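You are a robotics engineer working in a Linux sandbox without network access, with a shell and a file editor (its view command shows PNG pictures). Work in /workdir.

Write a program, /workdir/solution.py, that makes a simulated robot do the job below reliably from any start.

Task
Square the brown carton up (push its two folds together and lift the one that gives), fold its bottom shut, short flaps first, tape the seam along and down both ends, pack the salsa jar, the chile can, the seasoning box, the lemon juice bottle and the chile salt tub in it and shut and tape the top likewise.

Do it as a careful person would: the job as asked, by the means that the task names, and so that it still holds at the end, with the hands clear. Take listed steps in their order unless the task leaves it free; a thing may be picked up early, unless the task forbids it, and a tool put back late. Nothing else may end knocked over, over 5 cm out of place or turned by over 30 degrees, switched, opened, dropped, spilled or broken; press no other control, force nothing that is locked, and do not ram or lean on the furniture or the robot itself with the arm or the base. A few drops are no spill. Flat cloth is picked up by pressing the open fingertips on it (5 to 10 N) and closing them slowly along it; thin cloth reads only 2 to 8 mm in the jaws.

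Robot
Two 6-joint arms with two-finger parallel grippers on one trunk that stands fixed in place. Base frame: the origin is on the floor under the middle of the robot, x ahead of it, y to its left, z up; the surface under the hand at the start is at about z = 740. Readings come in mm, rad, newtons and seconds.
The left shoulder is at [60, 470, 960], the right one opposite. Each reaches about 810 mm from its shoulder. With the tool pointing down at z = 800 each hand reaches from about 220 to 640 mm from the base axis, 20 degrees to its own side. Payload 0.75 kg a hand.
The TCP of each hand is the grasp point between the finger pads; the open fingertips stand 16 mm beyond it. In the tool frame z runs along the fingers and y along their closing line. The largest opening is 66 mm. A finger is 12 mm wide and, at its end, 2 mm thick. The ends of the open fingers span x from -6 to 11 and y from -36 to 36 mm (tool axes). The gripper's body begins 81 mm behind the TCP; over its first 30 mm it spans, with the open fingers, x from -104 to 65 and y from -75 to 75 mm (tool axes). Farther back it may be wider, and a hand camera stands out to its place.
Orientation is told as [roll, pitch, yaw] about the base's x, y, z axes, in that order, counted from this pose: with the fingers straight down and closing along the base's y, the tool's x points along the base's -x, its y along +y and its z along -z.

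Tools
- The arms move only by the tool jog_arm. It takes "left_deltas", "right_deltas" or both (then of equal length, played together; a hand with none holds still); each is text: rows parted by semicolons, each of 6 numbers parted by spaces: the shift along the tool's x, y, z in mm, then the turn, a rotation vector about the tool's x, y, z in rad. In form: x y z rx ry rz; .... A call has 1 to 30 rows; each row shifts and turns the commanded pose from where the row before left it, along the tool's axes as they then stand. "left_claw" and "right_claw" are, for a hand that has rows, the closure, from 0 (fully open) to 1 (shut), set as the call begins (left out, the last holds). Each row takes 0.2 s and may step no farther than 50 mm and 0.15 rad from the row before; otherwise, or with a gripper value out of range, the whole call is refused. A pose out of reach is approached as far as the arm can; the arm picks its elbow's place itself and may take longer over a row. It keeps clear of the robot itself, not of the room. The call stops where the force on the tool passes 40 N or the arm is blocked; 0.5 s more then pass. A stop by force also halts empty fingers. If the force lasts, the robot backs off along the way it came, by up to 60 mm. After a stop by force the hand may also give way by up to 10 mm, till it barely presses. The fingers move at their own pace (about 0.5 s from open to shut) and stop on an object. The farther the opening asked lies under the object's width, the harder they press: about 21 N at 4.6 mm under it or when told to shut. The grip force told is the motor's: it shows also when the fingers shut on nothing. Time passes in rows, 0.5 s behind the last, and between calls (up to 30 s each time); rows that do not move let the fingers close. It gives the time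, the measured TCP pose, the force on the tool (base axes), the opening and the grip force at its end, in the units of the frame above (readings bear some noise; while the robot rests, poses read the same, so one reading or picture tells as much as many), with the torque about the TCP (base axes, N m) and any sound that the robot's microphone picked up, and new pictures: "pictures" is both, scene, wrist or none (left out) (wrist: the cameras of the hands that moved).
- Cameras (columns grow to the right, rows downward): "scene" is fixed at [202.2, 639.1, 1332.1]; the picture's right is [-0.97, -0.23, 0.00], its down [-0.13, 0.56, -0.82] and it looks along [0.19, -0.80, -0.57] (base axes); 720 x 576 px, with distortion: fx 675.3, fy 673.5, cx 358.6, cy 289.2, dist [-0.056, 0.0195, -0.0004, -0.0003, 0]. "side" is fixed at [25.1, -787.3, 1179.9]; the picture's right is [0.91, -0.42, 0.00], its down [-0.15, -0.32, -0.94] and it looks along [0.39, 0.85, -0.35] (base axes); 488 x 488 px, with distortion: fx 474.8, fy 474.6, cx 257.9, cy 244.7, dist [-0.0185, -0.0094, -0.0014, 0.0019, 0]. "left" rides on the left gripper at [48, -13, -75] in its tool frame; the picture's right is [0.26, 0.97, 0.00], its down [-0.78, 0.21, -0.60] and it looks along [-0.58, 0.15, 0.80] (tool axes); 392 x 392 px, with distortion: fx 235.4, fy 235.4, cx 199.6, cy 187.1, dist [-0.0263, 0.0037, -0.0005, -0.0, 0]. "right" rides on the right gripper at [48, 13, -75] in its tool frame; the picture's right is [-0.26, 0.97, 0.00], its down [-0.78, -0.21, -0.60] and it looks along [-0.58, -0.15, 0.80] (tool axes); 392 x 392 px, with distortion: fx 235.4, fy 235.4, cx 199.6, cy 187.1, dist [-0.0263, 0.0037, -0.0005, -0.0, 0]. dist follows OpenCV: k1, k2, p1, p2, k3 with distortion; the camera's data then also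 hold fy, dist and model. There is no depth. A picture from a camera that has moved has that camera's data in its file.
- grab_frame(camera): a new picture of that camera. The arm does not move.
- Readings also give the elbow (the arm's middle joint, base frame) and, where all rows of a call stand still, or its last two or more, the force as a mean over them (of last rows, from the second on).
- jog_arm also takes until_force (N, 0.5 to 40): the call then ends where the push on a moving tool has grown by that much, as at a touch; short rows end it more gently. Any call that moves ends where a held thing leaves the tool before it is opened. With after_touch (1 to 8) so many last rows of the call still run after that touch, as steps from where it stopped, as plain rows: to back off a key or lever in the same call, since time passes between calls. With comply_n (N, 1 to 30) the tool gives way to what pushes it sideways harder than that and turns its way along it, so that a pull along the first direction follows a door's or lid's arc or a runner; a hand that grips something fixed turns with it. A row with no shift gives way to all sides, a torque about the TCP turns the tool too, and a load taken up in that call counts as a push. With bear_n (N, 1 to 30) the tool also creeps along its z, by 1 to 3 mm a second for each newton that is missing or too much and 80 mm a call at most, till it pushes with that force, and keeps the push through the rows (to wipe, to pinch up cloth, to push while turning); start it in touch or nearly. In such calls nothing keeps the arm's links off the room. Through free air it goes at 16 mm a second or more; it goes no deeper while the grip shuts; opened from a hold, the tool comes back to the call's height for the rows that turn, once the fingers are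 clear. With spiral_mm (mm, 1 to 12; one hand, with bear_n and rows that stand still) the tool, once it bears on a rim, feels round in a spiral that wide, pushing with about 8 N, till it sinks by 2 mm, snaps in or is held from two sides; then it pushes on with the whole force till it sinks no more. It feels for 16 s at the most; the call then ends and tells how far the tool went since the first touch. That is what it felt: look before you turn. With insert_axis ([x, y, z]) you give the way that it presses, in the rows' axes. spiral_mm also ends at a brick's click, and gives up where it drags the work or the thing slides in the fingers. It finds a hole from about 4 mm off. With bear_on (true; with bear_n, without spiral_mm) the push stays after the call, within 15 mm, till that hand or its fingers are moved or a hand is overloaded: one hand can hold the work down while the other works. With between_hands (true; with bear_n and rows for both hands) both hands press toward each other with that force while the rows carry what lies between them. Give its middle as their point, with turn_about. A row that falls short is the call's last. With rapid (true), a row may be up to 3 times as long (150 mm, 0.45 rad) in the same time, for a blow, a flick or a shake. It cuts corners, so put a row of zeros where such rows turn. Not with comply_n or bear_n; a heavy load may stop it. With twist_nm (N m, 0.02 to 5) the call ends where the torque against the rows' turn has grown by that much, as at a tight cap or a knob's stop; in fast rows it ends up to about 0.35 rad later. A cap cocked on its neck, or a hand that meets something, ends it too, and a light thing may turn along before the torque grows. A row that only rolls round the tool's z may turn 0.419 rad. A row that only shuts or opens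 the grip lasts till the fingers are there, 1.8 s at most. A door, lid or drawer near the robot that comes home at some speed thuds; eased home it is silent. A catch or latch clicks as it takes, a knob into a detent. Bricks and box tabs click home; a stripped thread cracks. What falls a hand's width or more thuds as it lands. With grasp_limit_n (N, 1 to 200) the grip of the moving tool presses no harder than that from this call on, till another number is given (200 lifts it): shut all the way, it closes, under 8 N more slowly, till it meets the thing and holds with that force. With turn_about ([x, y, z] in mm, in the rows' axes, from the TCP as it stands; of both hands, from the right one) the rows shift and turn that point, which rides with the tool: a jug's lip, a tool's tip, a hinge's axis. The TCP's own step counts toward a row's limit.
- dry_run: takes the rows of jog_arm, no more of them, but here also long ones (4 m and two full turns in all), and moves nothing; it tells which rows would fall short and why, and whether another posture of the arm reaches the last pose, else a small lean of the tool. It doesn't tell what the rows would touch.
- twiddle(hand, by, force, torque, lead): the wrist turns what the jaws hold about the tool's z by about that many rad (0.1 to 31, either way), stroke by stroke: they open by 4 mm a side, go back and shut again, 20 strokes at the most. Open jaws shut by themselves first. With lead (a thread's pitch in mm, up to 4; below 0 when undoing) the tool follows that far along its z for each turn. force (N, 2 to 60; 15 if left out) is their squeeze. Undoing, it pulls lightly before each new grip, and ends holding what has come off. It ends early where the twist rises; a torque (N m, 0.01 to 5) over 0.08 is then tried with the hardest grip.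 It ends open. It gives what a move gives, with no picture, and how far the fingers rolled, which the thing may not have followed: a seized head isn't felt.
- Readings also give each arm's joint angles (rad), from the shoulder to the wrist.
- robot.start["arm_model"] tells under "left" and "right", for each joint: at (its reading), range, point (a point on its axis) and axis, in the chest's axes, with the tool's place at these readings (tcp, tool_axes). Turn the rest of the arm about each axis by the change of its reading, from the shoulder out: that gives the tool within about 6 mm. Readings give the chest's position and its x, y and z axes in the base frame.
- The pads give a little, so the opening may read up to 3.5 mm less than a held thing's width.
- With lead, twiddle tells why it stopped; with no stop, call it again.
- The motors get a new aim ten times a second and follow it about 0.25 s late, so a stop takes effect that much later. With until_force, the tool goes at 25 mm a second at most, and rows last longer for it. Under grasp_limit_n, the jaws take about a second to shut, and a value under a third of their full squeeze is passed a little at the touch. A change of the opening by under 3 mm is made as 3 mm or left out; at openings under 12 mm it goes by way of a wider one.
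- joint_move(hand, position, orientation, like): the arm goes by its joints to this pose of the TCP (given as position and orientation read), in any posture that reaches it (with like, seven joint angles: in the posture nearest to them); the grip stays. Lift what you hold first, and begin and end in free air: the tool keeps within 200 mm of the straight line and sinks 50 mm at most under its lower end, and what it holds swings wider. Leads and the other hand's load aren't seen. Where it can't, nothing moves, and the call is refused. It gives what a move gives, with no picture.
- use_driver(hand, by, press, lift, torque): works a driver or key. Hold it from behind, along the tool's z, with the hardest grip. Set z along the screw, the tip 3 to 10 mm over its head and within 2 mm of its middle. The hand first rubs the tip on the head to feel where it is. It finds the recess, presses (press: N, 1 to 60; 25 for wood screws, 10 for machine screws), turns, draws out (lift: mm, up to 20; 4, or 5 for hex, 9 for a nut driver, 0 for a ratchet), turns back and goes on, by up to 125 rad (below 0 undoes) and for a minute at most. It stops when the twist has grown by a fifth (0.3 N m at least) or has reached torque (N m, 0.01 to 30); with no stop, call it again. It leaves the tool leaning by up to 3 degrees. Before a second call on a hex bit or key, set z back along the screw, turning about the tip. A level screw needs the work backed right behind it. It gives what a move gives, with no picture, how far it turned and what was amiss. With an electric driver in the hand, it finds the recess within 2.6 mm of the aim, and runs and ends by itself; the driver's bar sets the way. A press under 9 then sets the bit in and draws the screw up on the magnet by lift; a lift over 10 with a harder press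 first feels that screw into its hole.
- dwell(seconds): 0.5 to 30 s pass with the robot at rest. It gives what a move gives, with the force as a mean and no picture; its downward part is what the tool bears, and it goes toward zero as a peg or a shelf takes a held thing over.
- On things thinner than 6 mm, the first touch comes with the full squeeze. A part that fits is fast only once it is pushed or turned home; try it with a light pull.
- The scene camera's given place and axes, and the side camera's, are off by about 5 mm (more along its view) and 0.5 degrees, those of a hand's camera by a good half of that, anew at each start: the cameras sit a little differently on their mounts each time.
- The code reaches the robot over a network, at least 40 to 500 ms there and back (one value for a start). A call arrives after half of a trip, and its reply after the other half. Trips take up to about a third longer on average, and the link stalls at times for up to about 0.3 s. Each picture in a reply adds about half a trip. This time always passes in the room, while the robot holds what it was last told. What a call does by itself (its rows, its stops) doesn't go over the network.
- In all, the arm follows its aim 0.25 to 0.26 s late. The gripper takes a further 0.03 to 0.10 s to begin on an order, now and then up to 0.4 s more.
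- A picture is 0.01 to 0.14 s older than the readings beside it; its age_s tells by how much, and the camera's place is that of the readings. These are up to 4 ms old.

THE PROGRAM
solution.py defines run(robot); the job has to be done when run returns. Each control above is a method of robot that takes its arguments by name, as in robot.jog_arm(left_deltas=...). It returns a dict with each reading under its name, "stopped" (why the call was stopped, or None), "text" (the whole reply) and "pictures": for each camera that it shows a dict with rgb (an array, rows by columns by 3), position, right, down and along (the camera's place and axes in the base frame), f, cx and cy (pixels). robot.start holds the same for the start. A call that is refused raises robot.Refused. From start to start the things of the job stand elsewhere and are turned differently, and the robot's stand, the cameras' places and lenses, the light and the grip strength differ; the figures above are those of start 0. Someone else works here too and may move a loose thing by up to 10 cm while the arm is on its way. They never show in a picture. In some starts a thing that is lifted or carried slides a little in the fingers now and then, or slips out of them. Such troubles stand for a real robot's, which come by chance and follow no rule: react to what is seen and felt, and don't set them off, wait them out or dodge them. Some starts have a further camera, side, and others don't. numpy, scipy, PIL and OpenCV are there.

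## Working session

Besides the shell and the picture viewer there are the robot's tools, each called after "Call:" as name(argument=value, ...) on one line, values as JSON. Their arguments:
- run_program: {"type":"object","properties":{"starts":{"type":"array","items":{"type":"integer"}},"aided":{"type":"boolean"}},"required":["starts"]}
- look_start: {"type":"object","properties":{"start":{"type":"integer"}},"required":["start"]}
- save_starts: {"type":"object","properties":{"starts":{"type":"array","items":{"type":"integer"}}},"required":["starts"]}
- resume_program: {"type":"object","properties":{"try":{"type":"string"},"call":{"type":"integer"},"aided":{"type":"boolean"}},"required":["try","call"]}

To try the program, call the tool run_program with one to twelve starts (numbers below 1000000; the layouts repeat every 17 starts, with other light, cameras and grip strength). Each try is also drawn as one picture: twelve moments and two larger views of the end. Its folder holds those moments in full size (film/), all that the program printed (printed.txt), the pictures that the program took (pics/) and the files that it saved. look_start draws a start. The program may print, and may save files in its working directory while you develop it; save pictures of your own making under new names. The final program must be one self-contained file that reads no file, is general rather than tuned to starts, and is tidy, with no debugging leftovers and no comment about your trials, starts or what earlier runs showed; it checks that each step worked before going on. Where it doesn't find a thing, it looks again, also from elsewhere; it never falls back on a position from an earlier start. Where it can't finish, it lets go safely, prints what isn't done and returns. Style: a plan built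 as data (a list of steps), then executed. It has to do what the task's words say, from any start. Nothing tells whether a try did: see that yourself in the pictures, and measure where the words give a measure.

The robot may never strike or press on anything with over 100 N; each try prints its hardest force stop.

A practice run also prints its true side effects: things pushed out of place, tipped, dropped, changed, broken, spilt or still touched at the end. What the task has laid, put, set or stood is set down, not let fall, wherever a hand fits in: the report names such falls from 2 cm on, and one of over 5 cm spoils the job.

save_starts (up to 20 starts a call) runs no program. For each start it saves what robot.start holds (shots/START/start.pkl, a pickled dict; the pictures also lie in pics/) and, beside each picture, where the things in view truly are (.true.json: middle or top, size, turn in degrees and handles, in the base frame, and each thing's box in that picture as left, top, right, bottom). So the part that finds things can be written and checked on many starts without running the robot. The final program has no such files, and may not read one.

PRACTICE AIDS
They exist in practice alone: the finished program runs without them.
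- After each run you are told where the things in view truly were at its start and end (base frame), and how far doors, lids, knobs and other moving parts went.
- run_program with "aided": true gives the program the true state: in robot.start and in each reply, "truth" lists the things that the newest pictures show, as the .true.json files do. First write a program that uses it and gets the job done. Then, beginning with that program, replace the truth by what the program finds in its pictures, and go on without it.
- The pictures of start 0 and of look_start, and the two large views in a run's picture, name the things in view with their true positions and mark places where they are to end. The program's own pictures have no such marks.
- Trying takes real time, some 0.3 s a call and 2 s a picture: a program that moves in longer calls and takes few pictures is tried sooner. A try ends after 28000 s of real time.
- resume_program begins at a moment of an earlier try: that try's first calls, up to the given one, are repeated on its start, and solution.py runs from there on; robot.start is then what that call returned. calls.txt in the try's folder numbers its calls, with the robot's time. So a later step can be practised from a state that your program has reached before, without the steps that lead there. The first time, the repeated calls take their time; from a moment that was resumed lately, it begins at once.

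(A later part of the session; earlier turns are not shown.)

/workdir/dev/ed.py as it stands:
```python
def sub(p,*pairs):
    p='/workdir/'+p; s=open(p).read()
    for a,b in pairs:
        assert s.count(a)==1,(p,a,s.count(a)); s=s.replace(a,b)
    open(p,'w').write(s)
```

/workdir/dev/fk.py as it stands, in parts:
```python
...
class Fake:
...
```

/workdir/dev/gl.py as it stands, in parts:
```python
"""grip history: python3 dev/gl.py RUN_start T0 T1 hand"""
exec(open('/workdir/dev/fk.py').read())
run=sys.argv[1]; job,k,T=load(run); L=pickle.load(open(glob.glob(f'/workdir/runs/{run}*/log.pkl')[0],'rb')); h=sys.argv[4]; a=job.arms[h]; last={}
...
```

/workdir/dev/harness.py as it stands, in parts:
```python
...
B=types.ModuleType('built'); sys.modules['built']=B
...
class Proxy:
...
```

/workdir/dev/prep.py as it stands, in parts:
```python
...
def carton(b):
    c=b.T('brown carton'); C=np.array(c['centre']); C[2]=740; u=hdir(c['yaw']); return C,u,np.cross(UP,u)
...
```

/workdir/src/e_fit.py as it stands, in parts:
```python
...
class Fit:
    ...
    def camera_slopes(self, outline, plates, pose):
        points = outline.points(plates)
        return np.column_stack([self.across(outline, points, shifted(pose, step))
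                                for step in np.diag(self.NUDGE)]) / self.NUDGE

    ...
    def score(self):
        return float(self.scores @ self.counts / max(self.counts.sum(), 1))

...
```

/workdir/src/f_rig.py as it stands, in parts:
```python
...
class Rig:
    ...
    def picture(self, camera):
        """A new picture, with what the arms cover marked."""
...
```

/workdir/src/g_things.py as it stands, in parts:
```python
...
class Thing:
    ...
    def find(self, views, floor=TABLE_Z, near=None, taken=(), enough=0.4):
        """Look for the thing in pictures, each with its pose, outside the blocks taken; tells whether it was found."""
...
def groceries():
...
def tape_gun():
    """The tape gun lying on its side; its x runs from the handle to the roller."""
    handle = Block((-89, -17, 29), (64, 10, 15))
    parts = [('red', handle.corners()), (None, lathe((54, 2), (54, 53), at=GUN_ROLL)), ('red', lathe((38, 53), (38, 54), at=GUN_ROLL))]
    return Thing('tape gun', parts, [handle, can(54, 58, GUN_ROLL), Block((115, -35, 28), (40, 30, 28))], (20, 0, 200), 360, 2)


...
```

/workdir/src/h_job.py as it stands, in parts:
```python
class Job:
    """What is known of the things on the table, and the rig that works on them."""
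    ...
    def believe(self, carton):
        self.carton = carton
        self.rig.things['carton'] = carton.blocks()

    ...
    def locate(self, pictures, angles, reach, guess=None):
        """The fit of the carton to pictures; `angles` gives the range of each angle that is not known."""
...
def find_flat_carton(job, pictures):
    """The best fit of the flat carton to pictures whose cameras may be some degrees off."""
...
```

Call:
run_program(starts=[64,66,70,71,56])

```text
start 64: the program ran to its end; ended at 1130 s after 682 calls; force stops 0; side effects: none; picture: runs/134_start64/film.png
truly, at the start (base frame, mm): brown carton middle [293.0, 91.0, 742.0], turned -96.0 degrees; salsa jar middle [285.0, 310.0, 778.0], turned 124.0 degrees; brown carton inside top [246.0, 96.0, 813.0], turned -96.0 degrees; chile can middle [414.0, 347.0, 770.0], turned -179.0 degrees; seasoning box middle [489.0, 265.0, 779.0], turned 150.0 degrees; lemon juice bottle middle [494.0, 31.0, 782.0], turned -63.0 degrees; chile salt tub middle [511.0, -116.0, 781.0], turned -100.0 degrees; brown carton back wall middle [278.0, -48.0, 751.0], turned to 178.0 degrees (shut 90.0, open 0.0); bamboo stake middle [592.0, 520.0, 852.0], turned -90.0 degrees; brown carton back top flap middle [366.0, -58.0, 751.0], turned to 0.0 degrees (shut 90.0, open 0.0); brown carton right wall middle [274.0, -83.0, 744.0], turned to 2.0 degrees (shut 90.0, open 0.0); brown carton back bottom flap middle [189.0, -38.0, 751.0], turned to 0.0 degrees (shut 90.0, open 0.0); brown carton left wall middle [297.0, 126.0, 748.0], turned to 2.0 degrees (shut 90.0, open 0.0); brown carton front top flap middle [381.0, 82.0, 742.0], turned to 0.0 degrees (shut 90.0, open 0.0);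 brown carton front bottom flap middle [204.0, 101.0, 742.0], turned to 0.0 degrees (shut 90.0, open 0.0); brown carton left top flap middle [381.0, 117.0, 748.0], turned to 0.0 degrees (shut 90.0, open 0.0)
truly, at the end (base frame, mm): brown carton middle [391.0, 1.0, 795.0], turned -92.0 degrees; salsa jar middle [277.0, -39.0, 785.0], turned -70.0 degrees; brown carton inside top [319.0, 3.0, 748.0], turned -92.0 degrees; chile can middle [283.0, 47.0, 777.0], turned -51.0 degrees; seasoning box middle [347.0, -2.0, 782.0], turned -2.0 degrees; lemon juice bottle middle [354.0, -59.0, 789.0], turned -118.0 degrees; chile salt tub middle [360.0, 60.0, 788.0], turned -104.0 degrees; red tape gun middle [359.0, -225.0, 769.0], turned 5.0 degrees; tall press post middle [230.0, -531.0, 790.0], turned -90.0 degrees; brown carton left top flap middle [322.0, 74.0, 844.0], turned to 90.0 degrees (shut 90.0, open 0.0); brown carton right top flap middle [316.0, -68.0, 844.0], turned to 90.0 degrees (shut 90.0, open 0.0); brown carton left wall middle [323.0, 109.0, 795.0], turned to 89.3 degrees (shut 90.0, open 0.0); brown carton right wall middle [315.0, -104.0, 795.0], turned to 89.3 degrees (shut 90.0, open 0.0); press lever middle [399.0, -463.0, 751.0], turned -90.0 degrees; short press post middle [230.0, -579.0, 778.0], turned -90.0 degrees; brown carton back top flap middle [283.0, 3.0, 848.0], turned to 90.3 degrees (shut 90.0, open 0.0)
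truly, parts that move: brown carton back wall turns from 90 (shut) to 0 (open) degrees: 178 at the start, 45 to 178 on the way, 90.7 at the end; brown carton back top flap turns from 90 (shut) to 0 (open) degrees: 0 at the start, -2.4 to 90.3 on the way, 90.3 at the end; brown carton right wall turns from 90 (shut) to 0 (open) degrees: 2 at the start, 2 to 135 on the way, 89.3 at the end; brown carton back bottom flap turns from 90 (shut) to 0 (open) degrees: 0 at the start, -15.6 to 90.3 on the way, 90 at the end; brown carton left wall turns from 90 (shut) to 0 (open) degrees: 2 at the start, 2 to 135 on the way, 89.3 at the end; brown carton front top flap turns from 90 (shut) to 0 (open) degrees: 0 at the start, -0.7 to 90.3 on the way, 90.3 at the end; brown carton front bottom flap turns from 90 (shut) to 0 (open) degrees: 0 at the start, 0 to 90.3 on the way, 90 at the end; brown carton left top flap turns from 90 (shut) to 0 (open) degrees: 0 at the start, -48.7 to 92.7 on the way, 90 at the end
The carton is packed, shut and taped.

start 66: the program ran to its end; ended at 1338 s after 721 calls; force stops 0; side effects: none; picture: runs/134_start66/film.png
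truly, at the start (base frame, mm): brown carton middle [323.0, 37.0, 742.0], turned -81.0 degrees; salsa jar middle [410.0, 206.0, 778.0], turned -170.0 degrees; brown carton inside top [276.0, 30.0, 813.0], turned -81.0 degrees; chile can middle [498.0, 251.0, 770.0], turned -94.0 degrees; seasoning box middle [531.0, 76.0, 779.0], turned -138.0 degrees; lemon juice bottle middle [528.0, -172.0, 782.0], turned -79.0 degrees; chile salt tub middle [565.0, -30.0, 781.0], turned -125.0 degrees; tall press post middle [280.0, -727.0, 790.0], turned -90.0 degrees; tall press post middle [280.0, -631.0, 790.0], turned -90.0 degrees; short press post middle [280.0, -679.0, 778.0], turned -90.0 degrees; short press post middle [280.0, -775.0, 778.0], turned -90.0 degrees; brown carton left wall middle [317.0, 72.0, 748.0], turned to 2.0 degrees (shut 90.0, open 0.0); brown carton left top flap middle [401.0, 85.0, 748.0], turned to 0.0 degrees (shut 90.0, open 0.0); pressing plate middle [446.0, -707.0, 762.0], turned -90.0 degrees; post holder middle [280.0, -703.0, 750.0], turned -90.0 degrees; brown carton left bottom flap middle [233.0, 59.0, 748.0], turned to 0.0 degrees (shut 90.0, open 0.0)
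truly, at the end (base frame, mm): brown carton middle [392.0, -6.0, 795.0], turned -94.0 degrees; salsa jar middle [281.0, 44.0, 785.0], turned 137.0 degrees; chile can middle [278.0, -46.0, 777.0], turned 1.0 degrees; seasoning box middle [347.0, -2.0, 782.0], turned 175.0 degrees; lemon juice bottle middle [364.0, 53.0, 789.0], turned -142.0 degrees; chile salt tub middle [359.0, -62.0, 788.0], turned 172.0 degrees; red tape gun middle [412.0, -334.0, 769.0], turned 3.0 degrees; brown carton right top flap middle [314.0, -74.0, 844.0], turned to 90.0 degrees (shut 90.0, open 0.0); brown carton left top flap middle [326.0, 68.0, 844.0], turned to 90.0 degrees (shut 90.0, open 0.0); brown carton right wall middle [313.0, -110.0, 795.0], turned to 88.2 degrees (shut 90.0, open 0.0); brown carton left wall middle [327.0, 104.0, 795.0], turned to 88.2 degrees (shut 90.0, open 0.0); brown carton back top flap middle [284.0, -3.0, 848.0], turned to 90.2 degrees (shut 90.0, open 0.0); tall press post middle [280.0, -631.0, 790.0], turned -90.0 degrees; brown carton front top flap middle [356.0, -3.0, 848.0], turned to 90.3 degrees (shut 90.0, open 0.0); white pit collar middle [491.0, 480.0, 749.0], turned -90.0 degrees; press lever middle [449.0, -563.0, 751.0], turned -90.0 degrees
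truly, parts that move: brown carton left wall turns from 90 (shut) to 0 (open) degrees: 2 at the start, 2 to 135 on the way, 88.2 at the end; brown carton left top flap turns from 90 (shut) to 0 (open) degrees: 0 at the start, -46.8 to 95.3 on the way, 90 at the end; brown carton left bottom flap turns from 90 (shut) to 0 (open) degrees: 0 at the start, 0 to 165.9 on the way, 89.8 at the end; brown carton back bottom flap turns from 90 (shut) to 0 (open) degrees: 0 at the start, -13.5 to 90.3 on the way, 90 at the end; brown carton back wall turns from 90 (shut) to 0 (open) degrees: 178 at the start, 45 to 178 on the way, 91.8 at the end; brown carton right top flap turns from 90 (shut) to 0 (open) degrees: -0 at the start, -49.1 to 97.8 on the way, 90 at the end; brown carton back top flap turns from 90 (shut) to 0 (open) degrees: 0 at the start, -1.9 to 90.3 on the way, 90.2 at the end; brown carton right bottom flap turns from 90 (shut) to 0 (open) degrees: -0 at the start, -0 to 164.3 on the way, 89.7 at the end
The carton is packed, shut and taped.

start 70: the program ran to its end; ended at 1034 s after 590 calls; force stops 0; side effects: none; picture: runs/134_start70/film.png
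truly, at the start (base frame, mm): brown carton middle [353.0, 27.0, 742.0], turned -124.0 degrees; salsa jar middle [289.0, 231.0, 778.0], turned -88.0 degrees; brown carton inside top [314.0, 53.0, 813.0], turned -124.0 degrees; chile can middle [496.0, 304.0, 770.0], turned 64.0 degrees; seasoning box middle [411.0, 231.0, 779.0], turned 68.0 degrees; lemon juice bottle middle [545.0, -6.0, 782.0], turned -122.0 degrees; chile salt tub middle [498.0, -131.0, 781.0], turned -167.0 degrees; brown carton back top flap middle [348.0, -139.0, 751.0], turned to 0.0 degrees (shut 90.0, open 0.0); brown carton back wall middle [274.0, -89.0, 751.0], turned to 178.0 degrees (shut 90.0, open 0.0); brown carton right top flap middle [325.0, -166.0, 744.0], turned to -0.0 degrees (shut 90.0, open 0.0); brown carton front top flap middle [426.0, -23.0, 742.0], turned to 0.0 degrees (shut 90.0, open 0.0); brown carton left top flap middle [443.0, 8.0, 748.0], turned to 0.0 degrees (shut 90.0, open 0.0); brown carton left wall middle [372.0, 56.0, 748.0], turned to 2.0 degrees (shut 90.0, open 0.0); brown carton back bottom flap middle [201.0, -40.0, 751.0], turned to 0.0 degrees (shut 90.0, open 0.0); red tape gun middle [356.0, -283.0, 769.0], turned 5.0 degrees; brown carton front bottom flap middle [279.0, 76.0, 742.0], turned to 0.0 degrees (shut 90.0, open 0.0)
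truly, at the end (base frame, mm): brown carton middle [385.0, -3.0, 795.0], turned -98.0 degrees; salsa jar middle [278.0, 50.0, 785.0], turned 124.0 degrees; brown carton inside top [314.0, 7.0, 748.0], turned -98.0 degrees; chile can middle [268.0, -37.0, 777.0], turned 155.0 degrees; seasoning box middle [337.0, -4.0, 782.0], turned 173.0 degrees; lemon juice bottle middle [346.0, -56.0, 789.0], turned 157.0 degrees; chile salt tub middle [362.0, 54.0, 788.0], turned 85.0 degrees; red tape gun middle [359.0, -277.0, 769.0], turned 7.0 degrees; brown carton right top flap middle [303.0, -67.0, 844.0], turned to 89.8 degrees (shut 90.0, open 0.0); brown carton left top flap middle [325.0, 74.0, 844.0], turned to 89.8 degrees (shut 90.0, open 0.0); brown carton right wall middle [299.0, -102.0, 795.0], turned to 87.2 degrees (shut 90.0, open 0.0); brown carton left wall middle [328.0, 109.0, 795.0], turned to 87.2 degrees (shut 90.0, open 0.0); tall press post middle [230.0, -581.0, 790.0], turned -90.0 degrees; press lever middle [399.0, -513.0, 751.0], turned -90.0 degrees; brown carton back top flap middle [278.0, 5.0, 848.0], turned to 90.1 degrees (shut 90.0, open 0.0); brown carton front top flap middle [350.0, 2.0, 848.0], turned to 90.2 degrees (shut 90.0, open 0.0)
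truly, parts that move: brown carton back top flap turns from 90 (shut) to 0 (open) degrees: 0 at the start, -2.6 to 90.3 on the way, 90.1 at the end; brown carton back wall turns from 90 (shut) to 0 (open) degrees: 178 at the start, 45 to 178 on the way, 92.8 at the end; brown carton right top flap turns from 90 (shut) to 0 (open) degrees: -0 at the start, -49.7 to 96.3 on the way, 89.8 at the end; brown carton front top flap turns from 90 (shut) to 0 (open) degrees: 0 at the start, -2.2 to 90.3 on the way, 90.2 at the end; brown carton left top flap turns from 90 (shut) to 0 (open) degrees: 0 at the start, -46.2 to 96 on the way, 89.8 at the end; brown carton left wall turns from 90 (shut) to 0 (open) degrees: 2 at the start, 2 to 135 on the way, 87.2 at the end; brown carton back bottom flap turns from 90 (shut) to 0 (open) degrees: 0 at the start, -14.5 to 90.3 on the way, 90 at the end; brown carton front bottom flap turns from 90 (shut) to 0 (open) degrees: 0 at the start, 0 to 90.3 on the way, 90 at the end
The carton is packed, shut and taped.

start 71: the program ran to its end; ended at 979 s after 567 calls; force stops 0; side effects: none; picture: runs/134_start71/film.png
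truly, at the start (base frame, mm): brown carton middle [404.0, 55.0, 742.0], turned -89.0 degrees; salsa jar middle [427.0, 267.0, 778.0], turned -60.0 degrees; brown carton inside top [357.0, 54.0, 813.0], turned -89.0 degrees; chile can middle [629.0, 299.0, 770.0], turned -127.0 degrees; seasoning box middle [587.0, 184.0, 779.0], turned -15.0 degrees; lemon juice bottle middle [598.0, 68.0, 782.0], turned 70.0 degrees; chile salt tub middle [601.0, -116.0, 781.0], turned -91.0 degrees; brown carton back bottom flap middle [317.0, -87.0, 751.0], turned to 0.0 degrees (shut 90.0, open 0.0); brown carton back wall middle [406.0, -85.0, 751.0], turned to 178.0 degrees (shut 90.0, open 0.0); brown carton front bottom flap middle [315.0, 53.0, 742.0], turned to 0.0 degrees (shut 90.0, open 0.0); brown carton left bottom flap middle [318.0, 88.0, 748.0], turned to 0.0 degrees (shut 90.0, open 0.0); brown carton left wall middle [403.0, 90.0, 748.0], turned to 2.0 degrees (shut 90.0, open 0.0); brown carton back top flap middle [495.0, -84.0, 751.0], turned to 0.0 degrees (shut 90.0, open 0.0); brown carton front top flap middle [493.0, 56.0, 742.0], turned to 0.0 degrees (shut 90.0, open 0.0); brown carton left top flap middle [488.0, 91.0, 748.0], turned to 0.0 degrees (shut 90.0, open 0.0); red tape gun middle [406.0, -283.0, 769.0], turned 5.0 degrees
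truly, at the end (base frame, mm): brown carton middle [387.0, -12.0, 795.0], turned -97.0 degrees; salsa jar middle [279.0, 46.0, 785.0], turned -117.0 degrees; brown carton inside top [316.0, -3.0, 748.0], turned -97.0 degrees; chile can middle [271.0, -42.0, 777.0], turned 26.0 degrees; seasoning box middle [338.0, -10.0, 782.0], turned -8.0 degrees; lemon juice bottle middle [346.0, -66.0, 789.0], turned 113.0 degrees; chile salt tub middle [367.0, 53.0, 788.0], turned -117.0 degrees; brown carton right top flap middle [306.0, -75.0, 844.0], turned to 90.0 degrees (shut 90.0, open 0.0); red tape gun middle [409.0, -283.0, 769.0], turned 6.0 degrees; brown carton right wall middle [302.0, -110.0, 795.0], turned to 88.8 degrees (shut 90.0, open 0.0); brown carton left top flap middle [324.0, 66.0, 844.0], turned to 90.0 degrees (shut 90.0, open 0.0); brown carton left wall middle [328.0, 102.0, 795.0], turned to 88.8 degrees (shut 90.0, open 0.0); tall press post middle [280.0, -581.0, 790.0], turned -90.0 degrees; brown carton back top flap middle [279.0, -1.0, 848.0], turned to 90.2 degrees (shut 90.0, open 0.0); brown carton front top flap middle [351.0, -7.0, 848.0], turned to 90.3 degrees (shut 90.0, open 0.0); press lever middle [449.0, -513.0, 751.0], turned -90.0 degrees
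truly, parts that move: brown carton back bottom flap turns from 90 (shut) to 0 (open) degrees: 0 at the start, -16.2 to 90.3 on the way, 90 at the end; brown carton back wall turns from 90 (shut) to 0 (open) degrees: 178 at the start, 45 to 178 on the way, 91.2 at the end; brown carton front bottom flap turns from 90 (shut) to 0 (open) degrees: 0 at the start, 0 to 90.3 on the way, 90 at the end; brown carton left bottom flap turns from 90 (shut) to 0 (open) degrees: 0 at the start, 0 to 165.1 on the way, 89.7 at the end; brown carton left wall turns from 90 (shut) to 0 (open) degrees: 2 at the start, 2 to 135 on the way, 88.8 at the end; brown carton back top flap turns from 90 (shut) to 0 (open) degrees: 0 at the start, -2 to 90.4 on the way, 90.2 at the end; brown carton front top flap turns from 90 (shut) to 0 (open) degrees: 0 at the start, -0.1 to 90.3 on the way, 90.3 at the end; brown carton left top flap turns from 90 (shut) to 0 (open) degrees: 0 at the start, -48.9 to 98.8 on the way, 90 at the end
The carton is packed, shut and taped.

start 56: the program ran to its end; ended at 968 s after 566 calls; force stops 0; side effects: none; picture: runs/134_start56/film.png
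truly, at the start (base frame, mm): brown carton middle [305.0, -73.0, 742.0], turned -90.0 degrees; salsa jar middle [340.0, 204.0, 778.0], turned 38.0 degrees; brown carton inside top [258.0, -73.0, 813.0], turned -90.0 degrees; chile can middle [457.0, 158.0, 770.0], turned -110.0 degrees; seasoning box middle [502.0, -45.0, 779.0], turned 95.0 degrees; lemon juice bottle middle [493.0, -131.0, 782.0], turned -16.0 degrees; chile salt tub middle [487.0, -211.0, 781.0], turned -97.0 degrees; brown carton left wall middle [305.0, -37.0, 748.0], turned to 2.0 degrees (shut 90.0, open 0.0); brown carton left top flap middle [390.0, -38.0, 748.0], turned to 0.0 degrees (shut 90.0, open 0.0); brown carton left bottom flap middle [220.0, -37.0, 748.0], turned to 0.0 degrees (shut 90.0, open 0.0); brown carton front top flap middle [394.0, -73.0, 742.0], turned to 0.0 degrees (shut 90.0, open 0.0); brown carton front bottom flap middle [216.0, -72.0, 742.0], turned to 0.0 degrees (shut 90.0, open 0.0); brown carton back wall middle [305.0, -212.0, 751.0], turned to 178.0 degrees (shut 90.0, open 0.0); brown carton back top flap middle [394.0, -213.0, 751.0], turned to 0.0 degrees (shut 90.0, open 0.0); brown carton right wall middle [305.0, -248.0, 744.0], turned to 2.0 degrees (shut 90.0, open 0.0); brown carton back bottom flap middle [216.0, -212.0, 751.0], turned to 0.0 degrees (shut 90.0, open 0.0)
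truly, at the end (base frame, mm): brown carton middle [393.0, -3.0, 795.0], turned -93.0 degrees; salsa jar middle [277.0, -45.0, 785.0], turned -114.0 degrees; brown carton inside top [322.0, 1.0, 748.0], turned -93.0 degrees; chile can middle [285.0, 49.0, 777.0], turned 37.0 degrees; seasoning box middle [346.0, -2.0, 782.0], turned -3.0 degrees; lemon juice bottle middle [354.0, -53.0, 789.0], turned -90.0 degrees; chile salt tub middle [364.0, 55.0, 788.0], turned -159.0 degrees; red tape gun middle [359.0, -380.0, 769.0], turned 5.0 degrees; brown carton right top flap middle [318.0, -71.0, 844.0], turned to 90.0 degrees (shut 90.0, open 0.0); brown carton left top flap middle [325.0, 71.0, 844.0], turned to 90.0 degrees (shut 90.0, open 0.0); brown carton right wall middle [316.0, -106.0, 795.0], turned to 89.6 degrees (shut 90.0, open 0.0); brown carton left wall middle [327.0, 107.0, 795.0], turned to 89.6 degrees (shut 90.0, open 0.0); white pit collar middle [441.0, 430.0, 749.0], turned -90.0 degrees; yellow pit collar middle [391.0, 515.0, 749.0], turned -90.0 degrees; bamboo stake middle [592.0, 370.0, 852.0], turned -90.0 degrees; brown carton back top flap middle [285.0, 2.0, 848.0], turned to 90.3 degrees (shut 90.0, open 0.0)
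truly, parts that move: brown carton left wall turns from 90 (shut) to 0 (open) degrees: 2 at the start, 2 to 135 on the way, 89.6 at the end; brown carton left top flap turns from 90 (shut) to 0 (open) degrees: 0 at the start, -49.9 to 98.1 on the way, 90 at the end; brown carton left bottom flap turns from 90 (shut) to 0 (open) degrees: 0 at the start, 0 to 164.3 on the way, 89.7 at the end; brown carton front top flap turns from 90 (shut) to 0 (open) degrees: 0 at the start, -0.3 to 90.3 on the way, 90.3 at the end; brown carton front bottom flap turns from 90 (shut) to 0 (open) degrees: 0 at the start, 0 to 90.4 on the way, 90 at the end; brown carton back wall turns from 90 (shut) to 0 (open) degrees: 178 at the start, 45 to 178 on the way, 90.4 at the end; brown carton back top flap turns from 90 (shut) to 0 (open) degrees: 0 at the start, -2.9 to 90.4 on the way, 90.3 at the end; brown carton right wall turns from 90 (shut) to 0 (open) degrees: 2 at the start, 2 to 135 on the way, 89.6 at the end
The carton is packed, shut and taped.
```

```bash
cd /workdir; cat dev/ends.py; python3 dev/ends.py 134; sed -n '1,200p' /tmp/memlog.txt | awk 'NR%12==0' | cut -c1-150
```

```text
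"""last three hand pictures and last film frame of runs -> /tmp/m.png"""
import sys,glob
from PIL import Image
rows=[]
for d in sorted(x for a in sys.argv[1:] for x in glob.glob(f'/workdir/runs/{a}*')):
    fs=sorted(glob.glob(d+'/pics/*.png'),key=lambda x:int(x.split('/')[-1].split('_')[0]))
    hand=[f for f in fs if 'left' in f[-12:] or 'right' in f[-12:]][-3:]
    rows.append([Image.open(f).convert('RGB') for f in hand+sorted(glob.glob(d+'/film/*.png'))[-2:]]); print(d[14:],end=' ')
H=230; rows=[[i.resize((i.width*H//i.height,H)) for i in r] for r in rows]
m=Image.new('RGB',(max(sum(i.width for i in r) for r in rows),H*len(rows)))
for y,r in enumerate(rows):
    x=0
    for i in r: m.paste(i,(x,y*H)); x+=i.width
m.save('/tmp/m.png')
134_start56 134_start64 134_start66 134_start70 134_start71 0 570 568 567 567 566 17 16 16 15 15 15 Mem:            3984        2995         791          13         424         989
0 568 567 567 566 447 17 16 16 15 15 15 Mem:            3984        2828         960          13         422        1156
0 568 567 567 566 447 17 16 16 15 15 15 Mem:            3984        2827         984          13         400        1157
0 568 568 567 566 447 17 16 16 15 15 15 Mem:            3984        2806        1000          13         405        1178
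0 568 568 567 566 447 17 16 16 15 15 15 Mem:            3984        2812        1005          13         394        1171
0 568 568 567 566 447 17 16 16 15 15 15 Mem:            3984        2818         989          13         405        1166
0 568 568 567 566 447 17 16 16 15 15 15 Mem:            3984        2826         982          13         404        1158
0 568 568 567 447 150 17 16 16 15 15 15 Mem:            3984        2407        1389          13         417        1577
0 568 482 447 289 161 17 16 16 16 15 15 Mem:            3984        2052        1747          13         415        1932
0 482 289 16 15 15 15 14 4 4 4 3 Mem:            3984        1047        2753          13         414        2937
```

View /tmp/m.png

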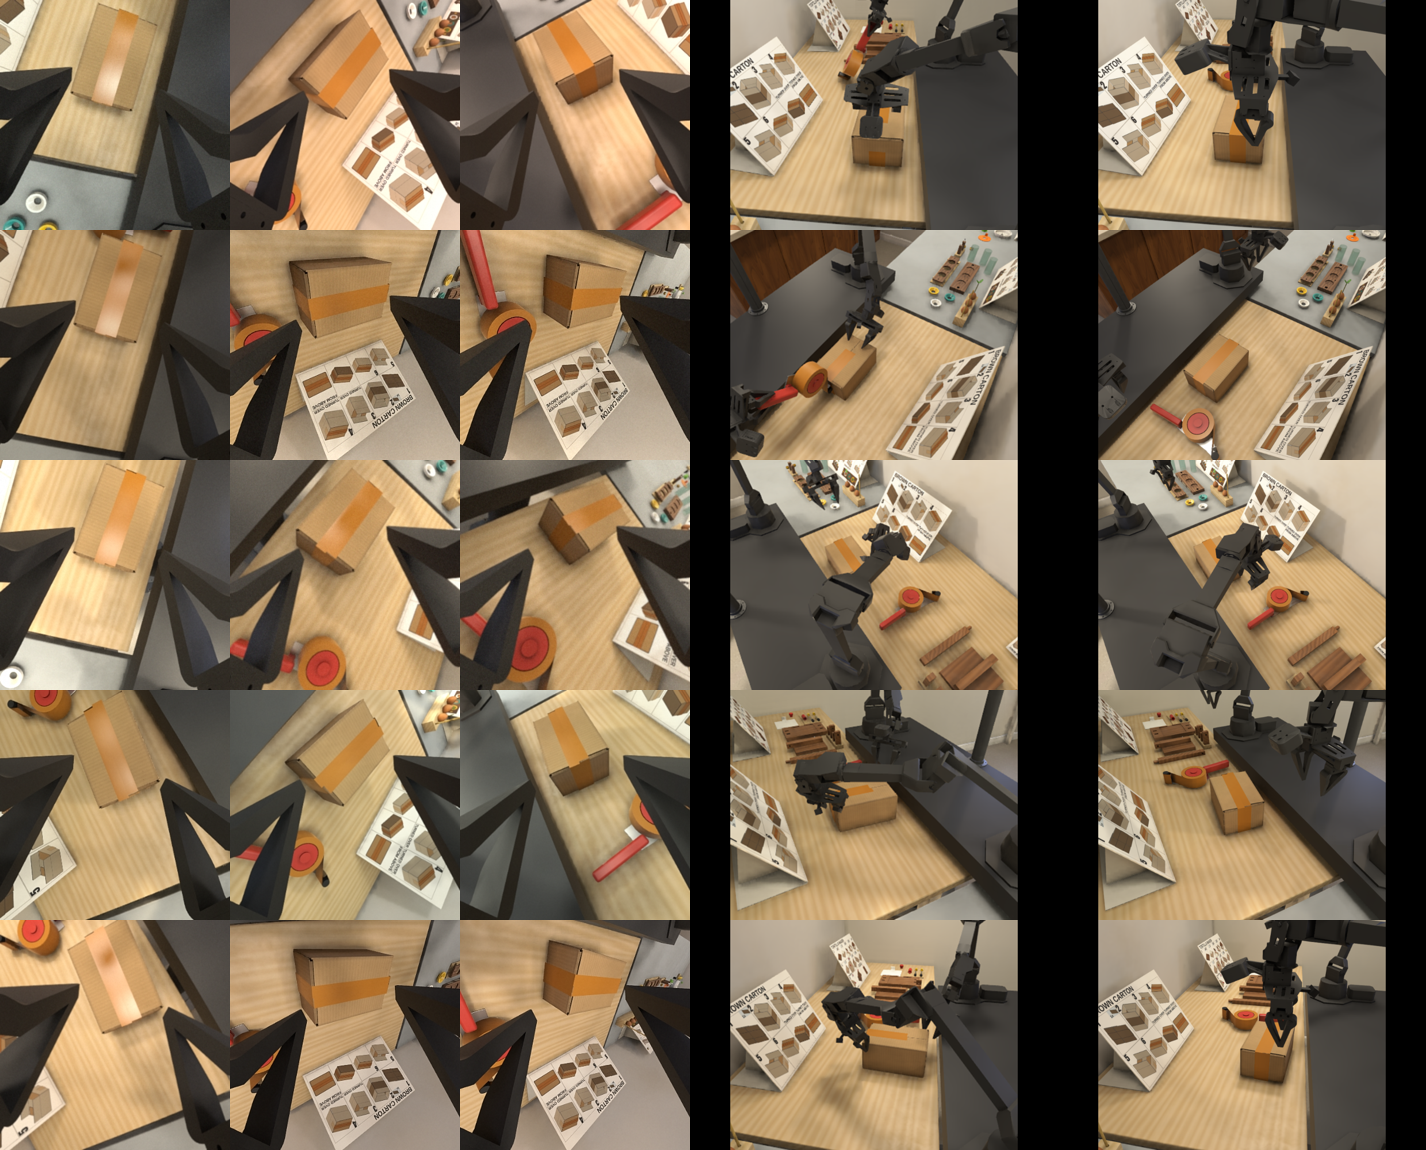

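```bash
cd /workdir && head -12 /tmp/memlog.txt | cut -c1-100; cat src/c_view.py; sed -n 1,133p src/e_fit.py; ls -S -l runs/*/seen_000*.pkl | head -3
```

```text
09:07:02
0 14 12 4 3 3 3 3 1 0 0 0 Mem:            3984         369        3449          13         392      
09:07:22
0 14 12 4 3 3 3 3 1 0 0 0 Mem:            3984         348        3486          13         376      
09:07:42
0 114 114 112 112 16 15 15 14 14 14 4 Mem:            3984         624        3190          13      
09:08:02
0 190 167 167 147 120 17 16 16 15 15 15 Mem:            3984         876        2926          13    
09:08:22
0 570 567 254 252 149 17 16 16 15 15 15 Mem:            3984        2027        1758          13    
09:08:42
0 570 568 567 567 566 17 16 16 15 15 15 Mem:            3984        2995         791          13    
class Picture:
    """One picture with its camera's lens and its place as told."""

    def __init__(self, camera, data, joints, cast):
        self.camera, self.joints, self.cast = camera, joints, cast
        self.rgb = np.ascontiguousarray(data['rgb'])
        u, _, vt = np.linalg.svd(np.column_stack([data['right'], data['down'], data['along']]))
        self.told = (np.array(data['position'], float), u @ vt)
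        self.focal = np.array([data['f'], data.get('fy', data['f'])], float)
        self.middle = np.array([data['cx'], data['cy']], float)
        self.lens = np.array(data.get('dist', np.zeros(5)), float)
        self.size = np.array(self.rgb.shape[1::-1])
        logs = np.log(cv2.GaussianBlur(self.rgb.astype(np.float32), (0, 0), 0.8) + 10)
        r, g, b = logs[..., 0], logs[..., 1], logs[..., 2]
        self.tones = np.dstack([(r + g + b) / 3, r - g, g - b])
        self.blind = np.zeros(self.rgb.shape[:2], np.uint8)

    def project(self, points, pose):
        """Pixels of points, and their depths."""
        local = (points - pose[0]) @ pose[1]
        depth = local[..., 2]
        x, y = local[..., 0] / np.maximum(depth, 1), local[..., 1] / np.maximum(depth, 1)
        k1, k2, p1, p2, k3 = self.lens
        rr = np.minimum(x * x + y * y, 2.5)
        gain = 1 + rr * (k1 + rr * (k2 + rr * k3))
        bent = np.stack([x * gain + 2 * p1 * x * y + p2 * (rr + 2 * x * x),
                         y * gain + p1 * (rr + 2 * y * y) + 2 * p2 * x * y], -1)
        return bent * self.focal + self.middle, depth

    def rays(self, pixels, pose):
        matrix = np.array([[self.focal[0], 0, self.middle[0]], [0, self.focal[1], self.middle[1]], [0, 0, 1]])
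        flat = cv2.undistortPoints(np.asarray(pixels, float).reshape(-1, 1, 2), matrix, self.lens).reshape(-1, 2)
        rays = np.c_[flat, np.ones(len(flat))] @ pose[1].T
        return rays / np.linalg.norm(rays, axis=1, keepdims=True)

    def sample(self, image, pixels):
        """Values of an image at pixels (rows by columns by 2)."""
        pixels = np.clip(pixels, -5, 2000).astype(np.float32)
        return cv2.remap(image, pixels[..., 0], pixels[..., 1], cv2.INTER_LINEAR, borderMode=cv2.BORDER_REPLICATE)

    def shows(self, pixels, depth, border=3):
        """Which pixels lie in the picture and not behind the fingers."""
        inside = (depth > 60) & ((pixels >= border) & (pixels < self.size - border)).all(-1)
        at = np.clip(pixels, 0, self.size - 1).astype(int)
        return inside & (self.blind[at[..., 1], at[..., 0]] == 0)

    def hide(self, points, pose, margin):
        """Mark what a convex body with these corners covers."""
        pixels, depth = self.project(points, pose)
        pixels = pixels[depth > 8]
        if len(pixels) > 2:
            hull = cv2.convexHull(np.clip(pixels, -3000, 3000).astype(np.int32))
            cv2.fillConvexPoly(self.blind, hull, 1)
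            cv2.polylines(self.blind, [hull], True, 1, 2 * margin)

    def edge_maps(self, reach):
        """For eight directions, how much an edge runs that way near each pixel."""
        across, down = (cv2.Sobel(self.tones, -1, *order) * np.float32([0.25, 0.6, 0.25]) for order in ((1, 0), (0, 1)))
        maps = []
        for angle in np.arange(8) * np.pi / 8:
            strength = ((down * np.cos(angle) - across * np.sin(angle)) ** 2).sum(-1).astype(np.float32)
            maps.append(strength / (strength + 0.1 ** 2))
        disc = cv2.getStructuringElement(cv2.MORPH_ELLIPSE, (2 * reach + 1,) * 2)
        maps = [cv2.blur(cv2.dilate(np.maximum(maps[k] - maps[k - 4], 0), disc), (reach + 1,) * 2) for k in range(8)]
        return np.array(maps)

    def share(self, colour):
        """For each pixel, how surely it has a colour (0 to 1)."""
        red, yellow = self.tones[..., 1] - self.cast[0], self.tones[..., 2] - self.cast[1]
        shares = {'red': lambda: ramp(red - yellow, 0.1, 0.4) * ramp(red, 0.35, 0.6),
                  'orange': lambda: ramp(red, 0.32, 0.45) * ramp(yellow, 0.48, 0.72),
                  'yellow': lambda: ramp(yellow - red, 0.28, 0.52) * ramp(red, -0.15, 0.0),
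                  'gold': lambda: np.maximum(shares['yellow'](), ramp(self.tones[..., 0], 5.38, 5.48)),
                  'green': lambda: ramp(red, 0.05, -0.2) * ramp(yellow, 0.15, 0.35),
                  'blue': lambda: ramp(red + yellow, 0.1, -0.25),
                  'black': lambda: ramp(np.abs(red - 0.06) + np.abs(yellow - 0.1), 0.4, 0.22) * ramp(self.tones[..., 0], 4.9, 4.6),
                  'grey': lambda: 0.8 * ramp(np.abs(red - 0.05) + np.abs(yellow - 0.11), 0.27, 0.15),
                  'brown': lambda: ramp(red + yellow, 0.31, 0.43) * ramp(red + yellow, 1.15, 0.85)
                  * ramp(np.abs(yellow - red - 0.14), 0.38, 0.18)}
        return shares[colour]()

    def evidence(self, colour):
        """For each pixel: 1 where it has a colour, below 0 where it is wood, card or ledge, 0 where it tells nothing."""
        against = np.maximum(self.share('brown'), 0 if colour in ('black', 'grey') else 0.35 * self.share('black'))
        found = 1.3 * self.share('orange') - 0.2 * against if colour == 'glossy tape' else self.share(colour) - against
        return (found * (self.blind == 0)).astype(np.float32)


def row_sums(image):
    return np.cumsum(np.pad(image, 1), axis=1, dtype=np.float32)


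def sum_within(sums, pixels):
    """The sum of an image, given by its row sums, over the convex hull of some pixels."""
    hull = cv2.convexHull(np.clip(pixels, -400, 1200).astype(np.float32))[:, 0]
    sides = np.roll(hull, -1, axis=0) - hull
    points = (hull[:, None] + sides[:, None] * ((np.arange(12) + 0.5) / 12)[:, None] + [0.5, 1]).astype(np.float32)
    return float(cv2.remap(sums, points[..., 0], points[..., 1], cv2.INTER_LINEAR, borderMode=cv2.BORDER_REPLICATE).mean(1) @ sides[:, 1])
class Calibration:
    """What the readings are off by: each joint's zero and each camera's seat."""
    SLOTS = {'left': slice(0, 12), 'right': slice(12, 24), 'scene': slice(24, 30), 'side': slice(30, 36)}
    SPREAD = np.array(([0.04] * 6 + [3.0] * 3 + [0.006] * 3) * 2 + ([6.0] * 3 + [0.009] * 3) * 2)

    def __init__(self, linkages):
        self.linkages = linkages
        self.value, self.weight = np.zeros(36), np.diag(self.SPREAD ** -2)

    def zero(self, hand):
        return self.value[self.SLOTS[hand]][:6]

    def camera(self, picture, value=None):
        """Where a picture was truly taken from."""
        value = (self.value if value is None else value)[self.SLOTS[picture.camera]]
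        place, frame = picture.told
        if picture.joints is not None:
            read, true = (self.linkages[picture.camera].pose(picture.joints + k * value[:6]) for k in (0, 1))
            swing = true[1] @ read[1].T
            place, frame = true[0] + swing @ (place - read[0]), swing @ frame
        return shifted((place, frame), value[-6:])

    def effect(self, picture):
        """How a camera moves, in its own axes, with each of the values."""
        pose, effect = self.camera(picture), np.zeros((6, 36))
        for k in range(36)[self.SLOTS[picture.camera]]:
            step = self.SPREAD[k] * 1e-3
            other = self.camera(picture, self.value + step * np.eye(36)[k])
            effect[:, k] = np.r_[(other[0] - pose[0]) @ pose[1], turn_of(pose[1].T @ other[1])] / step
        return effect


class Fit:
    """The carton, and with it the calibration, fitted to the edges in some pictures.

    `spread` names what is free of the carton, with how far it may be off. Each picture has a small slip of its own.
    """
    SLIP = np.array([0.8] * 3 + [0.003] * 3)
    NUDGE = np.array([0.05] * 3 + [1e-4] * 3)

    def __init__(self, calibration, pictures, carton, spread):
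        self.calibration, self.pictures, self.carton, self.spread = calibration, pictures, carton, spread
        self.moved, self.value = np.zeros(len(spread)), calibration.value.copy()
        self.slips = np.zeros((len(pictures), 6))
        self.effects = [calibration.effect(picture) for picture in pictures]
        self.scores, self.counts, self.weight = np.zeros(len(pictures)), np.zeros(len(pictures)), None

    def pose(self, k):
        return shifted(self.calibration.camera(self.pictures[k], self.value), self.slips[k])

    def across(self, outline, points, pose):
        """How far points lie from an outline's own, in pixels along its normals."""
        return ((outline.picture.project(points, pose)[0] - outline.pixels) * outline.normal).sum(1)

    def camera_slopes(self, outline, plates, pose):
        points = outline.points(plates)
        return np.column_stack([self.across(outline, points, shifted(pose, step))
                                for step in np.diag(self.NUDGE)]) / self.NUDGE

    def swivel(self, k, limit):
        """Turn one camera by up to so much (rad), to where the most edges fit."""
        plates, pose = self.carton.plates(), self.pose(k)
        outline = Outline(self.pictures[k], pose, plates)
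        if len(outline.pixels) < 20:
            return
        reach = int(limit * self.pictures[k].focal[0] * 1.5) + 2
        score = cv2.GaussianBlur(outline.response(reach)[0], (5, 1), 1.2)
        steps = np.linspace(-limit, limit, 29)
        turns = np.array(list(itertools.product(steps, steps, steps[::2])))
        shifts = np.rint(turns @ self.camera_slopes(outline, plates, pose)[:, 3:].T).astype(int)
        fits = score[np.arange(len(score)), np.clip(shifts + reach, 0, 2 * reach)].mean(1)
        self.slips[k, 3:] += turns[fits.argmax()]

    def step(self, sigma, looseness=1.0):
        """One round: find the edges within about sigma pixels and move everything toward them."""
        free, views = len(self.spread), len(self.pictures)
        size = free + 36 + 6 * views
        slack = np.outer(np.broadcast_to(looseness, views), self.SLIP).ravel()
        weight = np.diag(np.r_[np.array(list(self.spread.values()), float) ** -2, np.zeros(36), slack ** -2])
        weight[free:free + 36, free:free + 36] = self.calibration.weight
        pull = -weight @ np.r_[self.moved, self.value - self.calibration.value, self.slips.ravel()]
        plates = self.carton.plates()
        others = [self.carton.changed({name: 0.1}).plates() for name in self.spread]
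        for k, picture in enumerate(self.pictures):
            pose = self.pose(k)
            outline = Outline(picture, pose, plates)
            self.counts[k] = len(outline.pixels)
            if self.counts[k] < 8:
                continue
            found, sure = outline.match(sigma)
            sure = sure / (1 + (found / sigma) ** 2)
            slopes, camera = np.zeros((len(found), size)), self.camera_slopes(outline, plates, pose)
            for i, other in enumerate(others):
                slopes[:, i] = self.across(outline, outline.points(other), pose) / 0.1
            slopes[:, free:free + 36] = camera @ self.effects[k]
            slopes[:, free + 36 + 6 * k:free + 42 + 6 * k] = camera
            weight += slopes.T @ (slopes * sure[:, None]) / 4
            pull += slopes.T @ (sure * found) / 4
            self.scores[k] = sure.mean()
        change = np.linalg.solve(weight, pull)
        self.carton = self.carton.changed(dict(zip(self.spread, change)))
        self.moved += change[:free]
        self.value += change[free:free + 36]
        self.slips += change[free + 36:].reshape(views, 6)
        self.weight = weight

    def refine(self, sigmas=(3, 2, 1.5, 1.2, 1.2)):
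        for sigma in sigmas:
            self.step(sigma)
        return self

    def score(self):
        return float(self.scores @ self.counts / max(self.counts.sum(), 1))

    def keep(self):
        """Let the calibration keep what these pictures show."""
        free = len(self.spread)
        self.calibration.value = self.value.copy()
        self.calibration.weight = np.linalg.inv(np.linalg.inv(self.weight)[free:free + 36, free:free + 36])

    def from_afar(self):
        """Fit with cameras that may be some degrees off; those that fit a wrong edge count less and less."""
        hands = np.array([picture.joints is not None for picture in self.pictures])
        for k in range(len(hands)):
            self.swivel(k, 0.11 if hands[k] else 0.035)
        for sigma in (4, 3, 2, 2, 1.5):
            self.step(sigma, 20.0)
        for floor in (10, 6, 4, 2, 2, 1):
            self.step(1.5, np.hypot(floor, np.linalg.norm(self.slips / self.SLIP, axis=1) / 1.5))
        self.slips[np.linalg.norm(self.slips / self.SLIP, axis=1) > 4] = 0
        return self.refine((4, 3, 2, 1.5, 1.2, 1.2))


-rw-r--r-- 1 agent agent 3855173 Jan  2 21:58 runs/114_start6/seen_00098.4.pkl
-rw-r--r-- 1 agent agent 2474063 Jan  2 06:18 runs/103_start1/seen_00090.8.pkl
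-rw-r--r-- 1 agent agent 1237103 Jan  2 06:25 runs/104_start1/seen_00081.4.pkl
```

```bash
cd /workdir && cat > /tmp/e.py <<'EOF'
exec(open('/workdir/dev/ed.py').read())
sub('src/e_fit.py',
('''        shifts = np.rint(turns @ self.camera_slopes(outline, plates, pose)[:, 3:].T).astype(int)
        fits = score[np.arange(len(score)), np.clip(shifts + reach, 0, 2 * reach)].mean(1)
        self.slips[k, 3:] += turns[fits.argmax()]
''','''        slopes, fits = self.camera_slopes(outline, plates, pose)[:, 3:], []
        for some in np.split(turns, len(steps)):
            shifts = np.rint(some @ slopes.T).astype(int)
            fits.append(score[np.arange(len(score)), np.clip(shifts + reach, 0, 2 * reach)].mean(1))
        self.slips[k, 3:] += turns[np.argmax(fits)]
'''))
EOF
cat > /tmp/mem.py <<'EOF'
exec(open('/workdir/dev/fk.py').read())
m=lambda t:print(t,resource.getrusage(resource.RUSAGE_SELF).ru_maxrss//1024,'MB %.1f s'%time.process_time())
job=B.Job(Proxy(Fake(0)))
pics=[job.rig.picture(c) for c in ('left','right')*7+('scene','side')]; job.pictures=pics; m('pics')
fit=B.find_flat_carton(job,pics[:2]+pics[-2:]); m('flat'); print(fit.score(),fit.carton.middle.tolist())
views,taken=job.views(pics),[]
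for t in [tape_gun(),*groceries()]:
    t.find(views[:8] if 'gun' in t.name else views,taken=taken); m(t.name)
job.believe(fit.carton); job.locate(pics[-4:],{},130); m('locate')
EOF
timeout 200 python3 /tmp/mem.py; python3 /tmp/e.py; timeout 200 python3 /tmp/mem.py
```

```text
pics 143 MB 0.6 s
flat 227 MB 4.9 s
0.6434580779251841 [307.61442692033773, -145.48067477845115, 746.1429647691751]
tape gun 227 MB 6.4 s
salsa jar 413 MB 6.7 s
chile can 482 MB 6.9 s
seasoning box 537 MB 7.6 s
lemon juice bottle 537 MB 7.7 s
chile salt tub 549 MB 7.9 s
locate 549 MB 9.8 s
pics 144 MB 0.6 s
flat 193 MB 4.5 s
0.6434580779251841 [307.61442692033773, -145.48067477845115, 746.1429647691751]
tape gun 216 MB 6.0 s
salsa jar 413 MB 6.3 s
chile can 482 MB 6.5 s
seasoning box 538 MB 7.1 s
lemon juice bottle 538 MB 7.3 s
chile salt tub 549 MB 7.4 s
locate 549 MB 9.4 s
```

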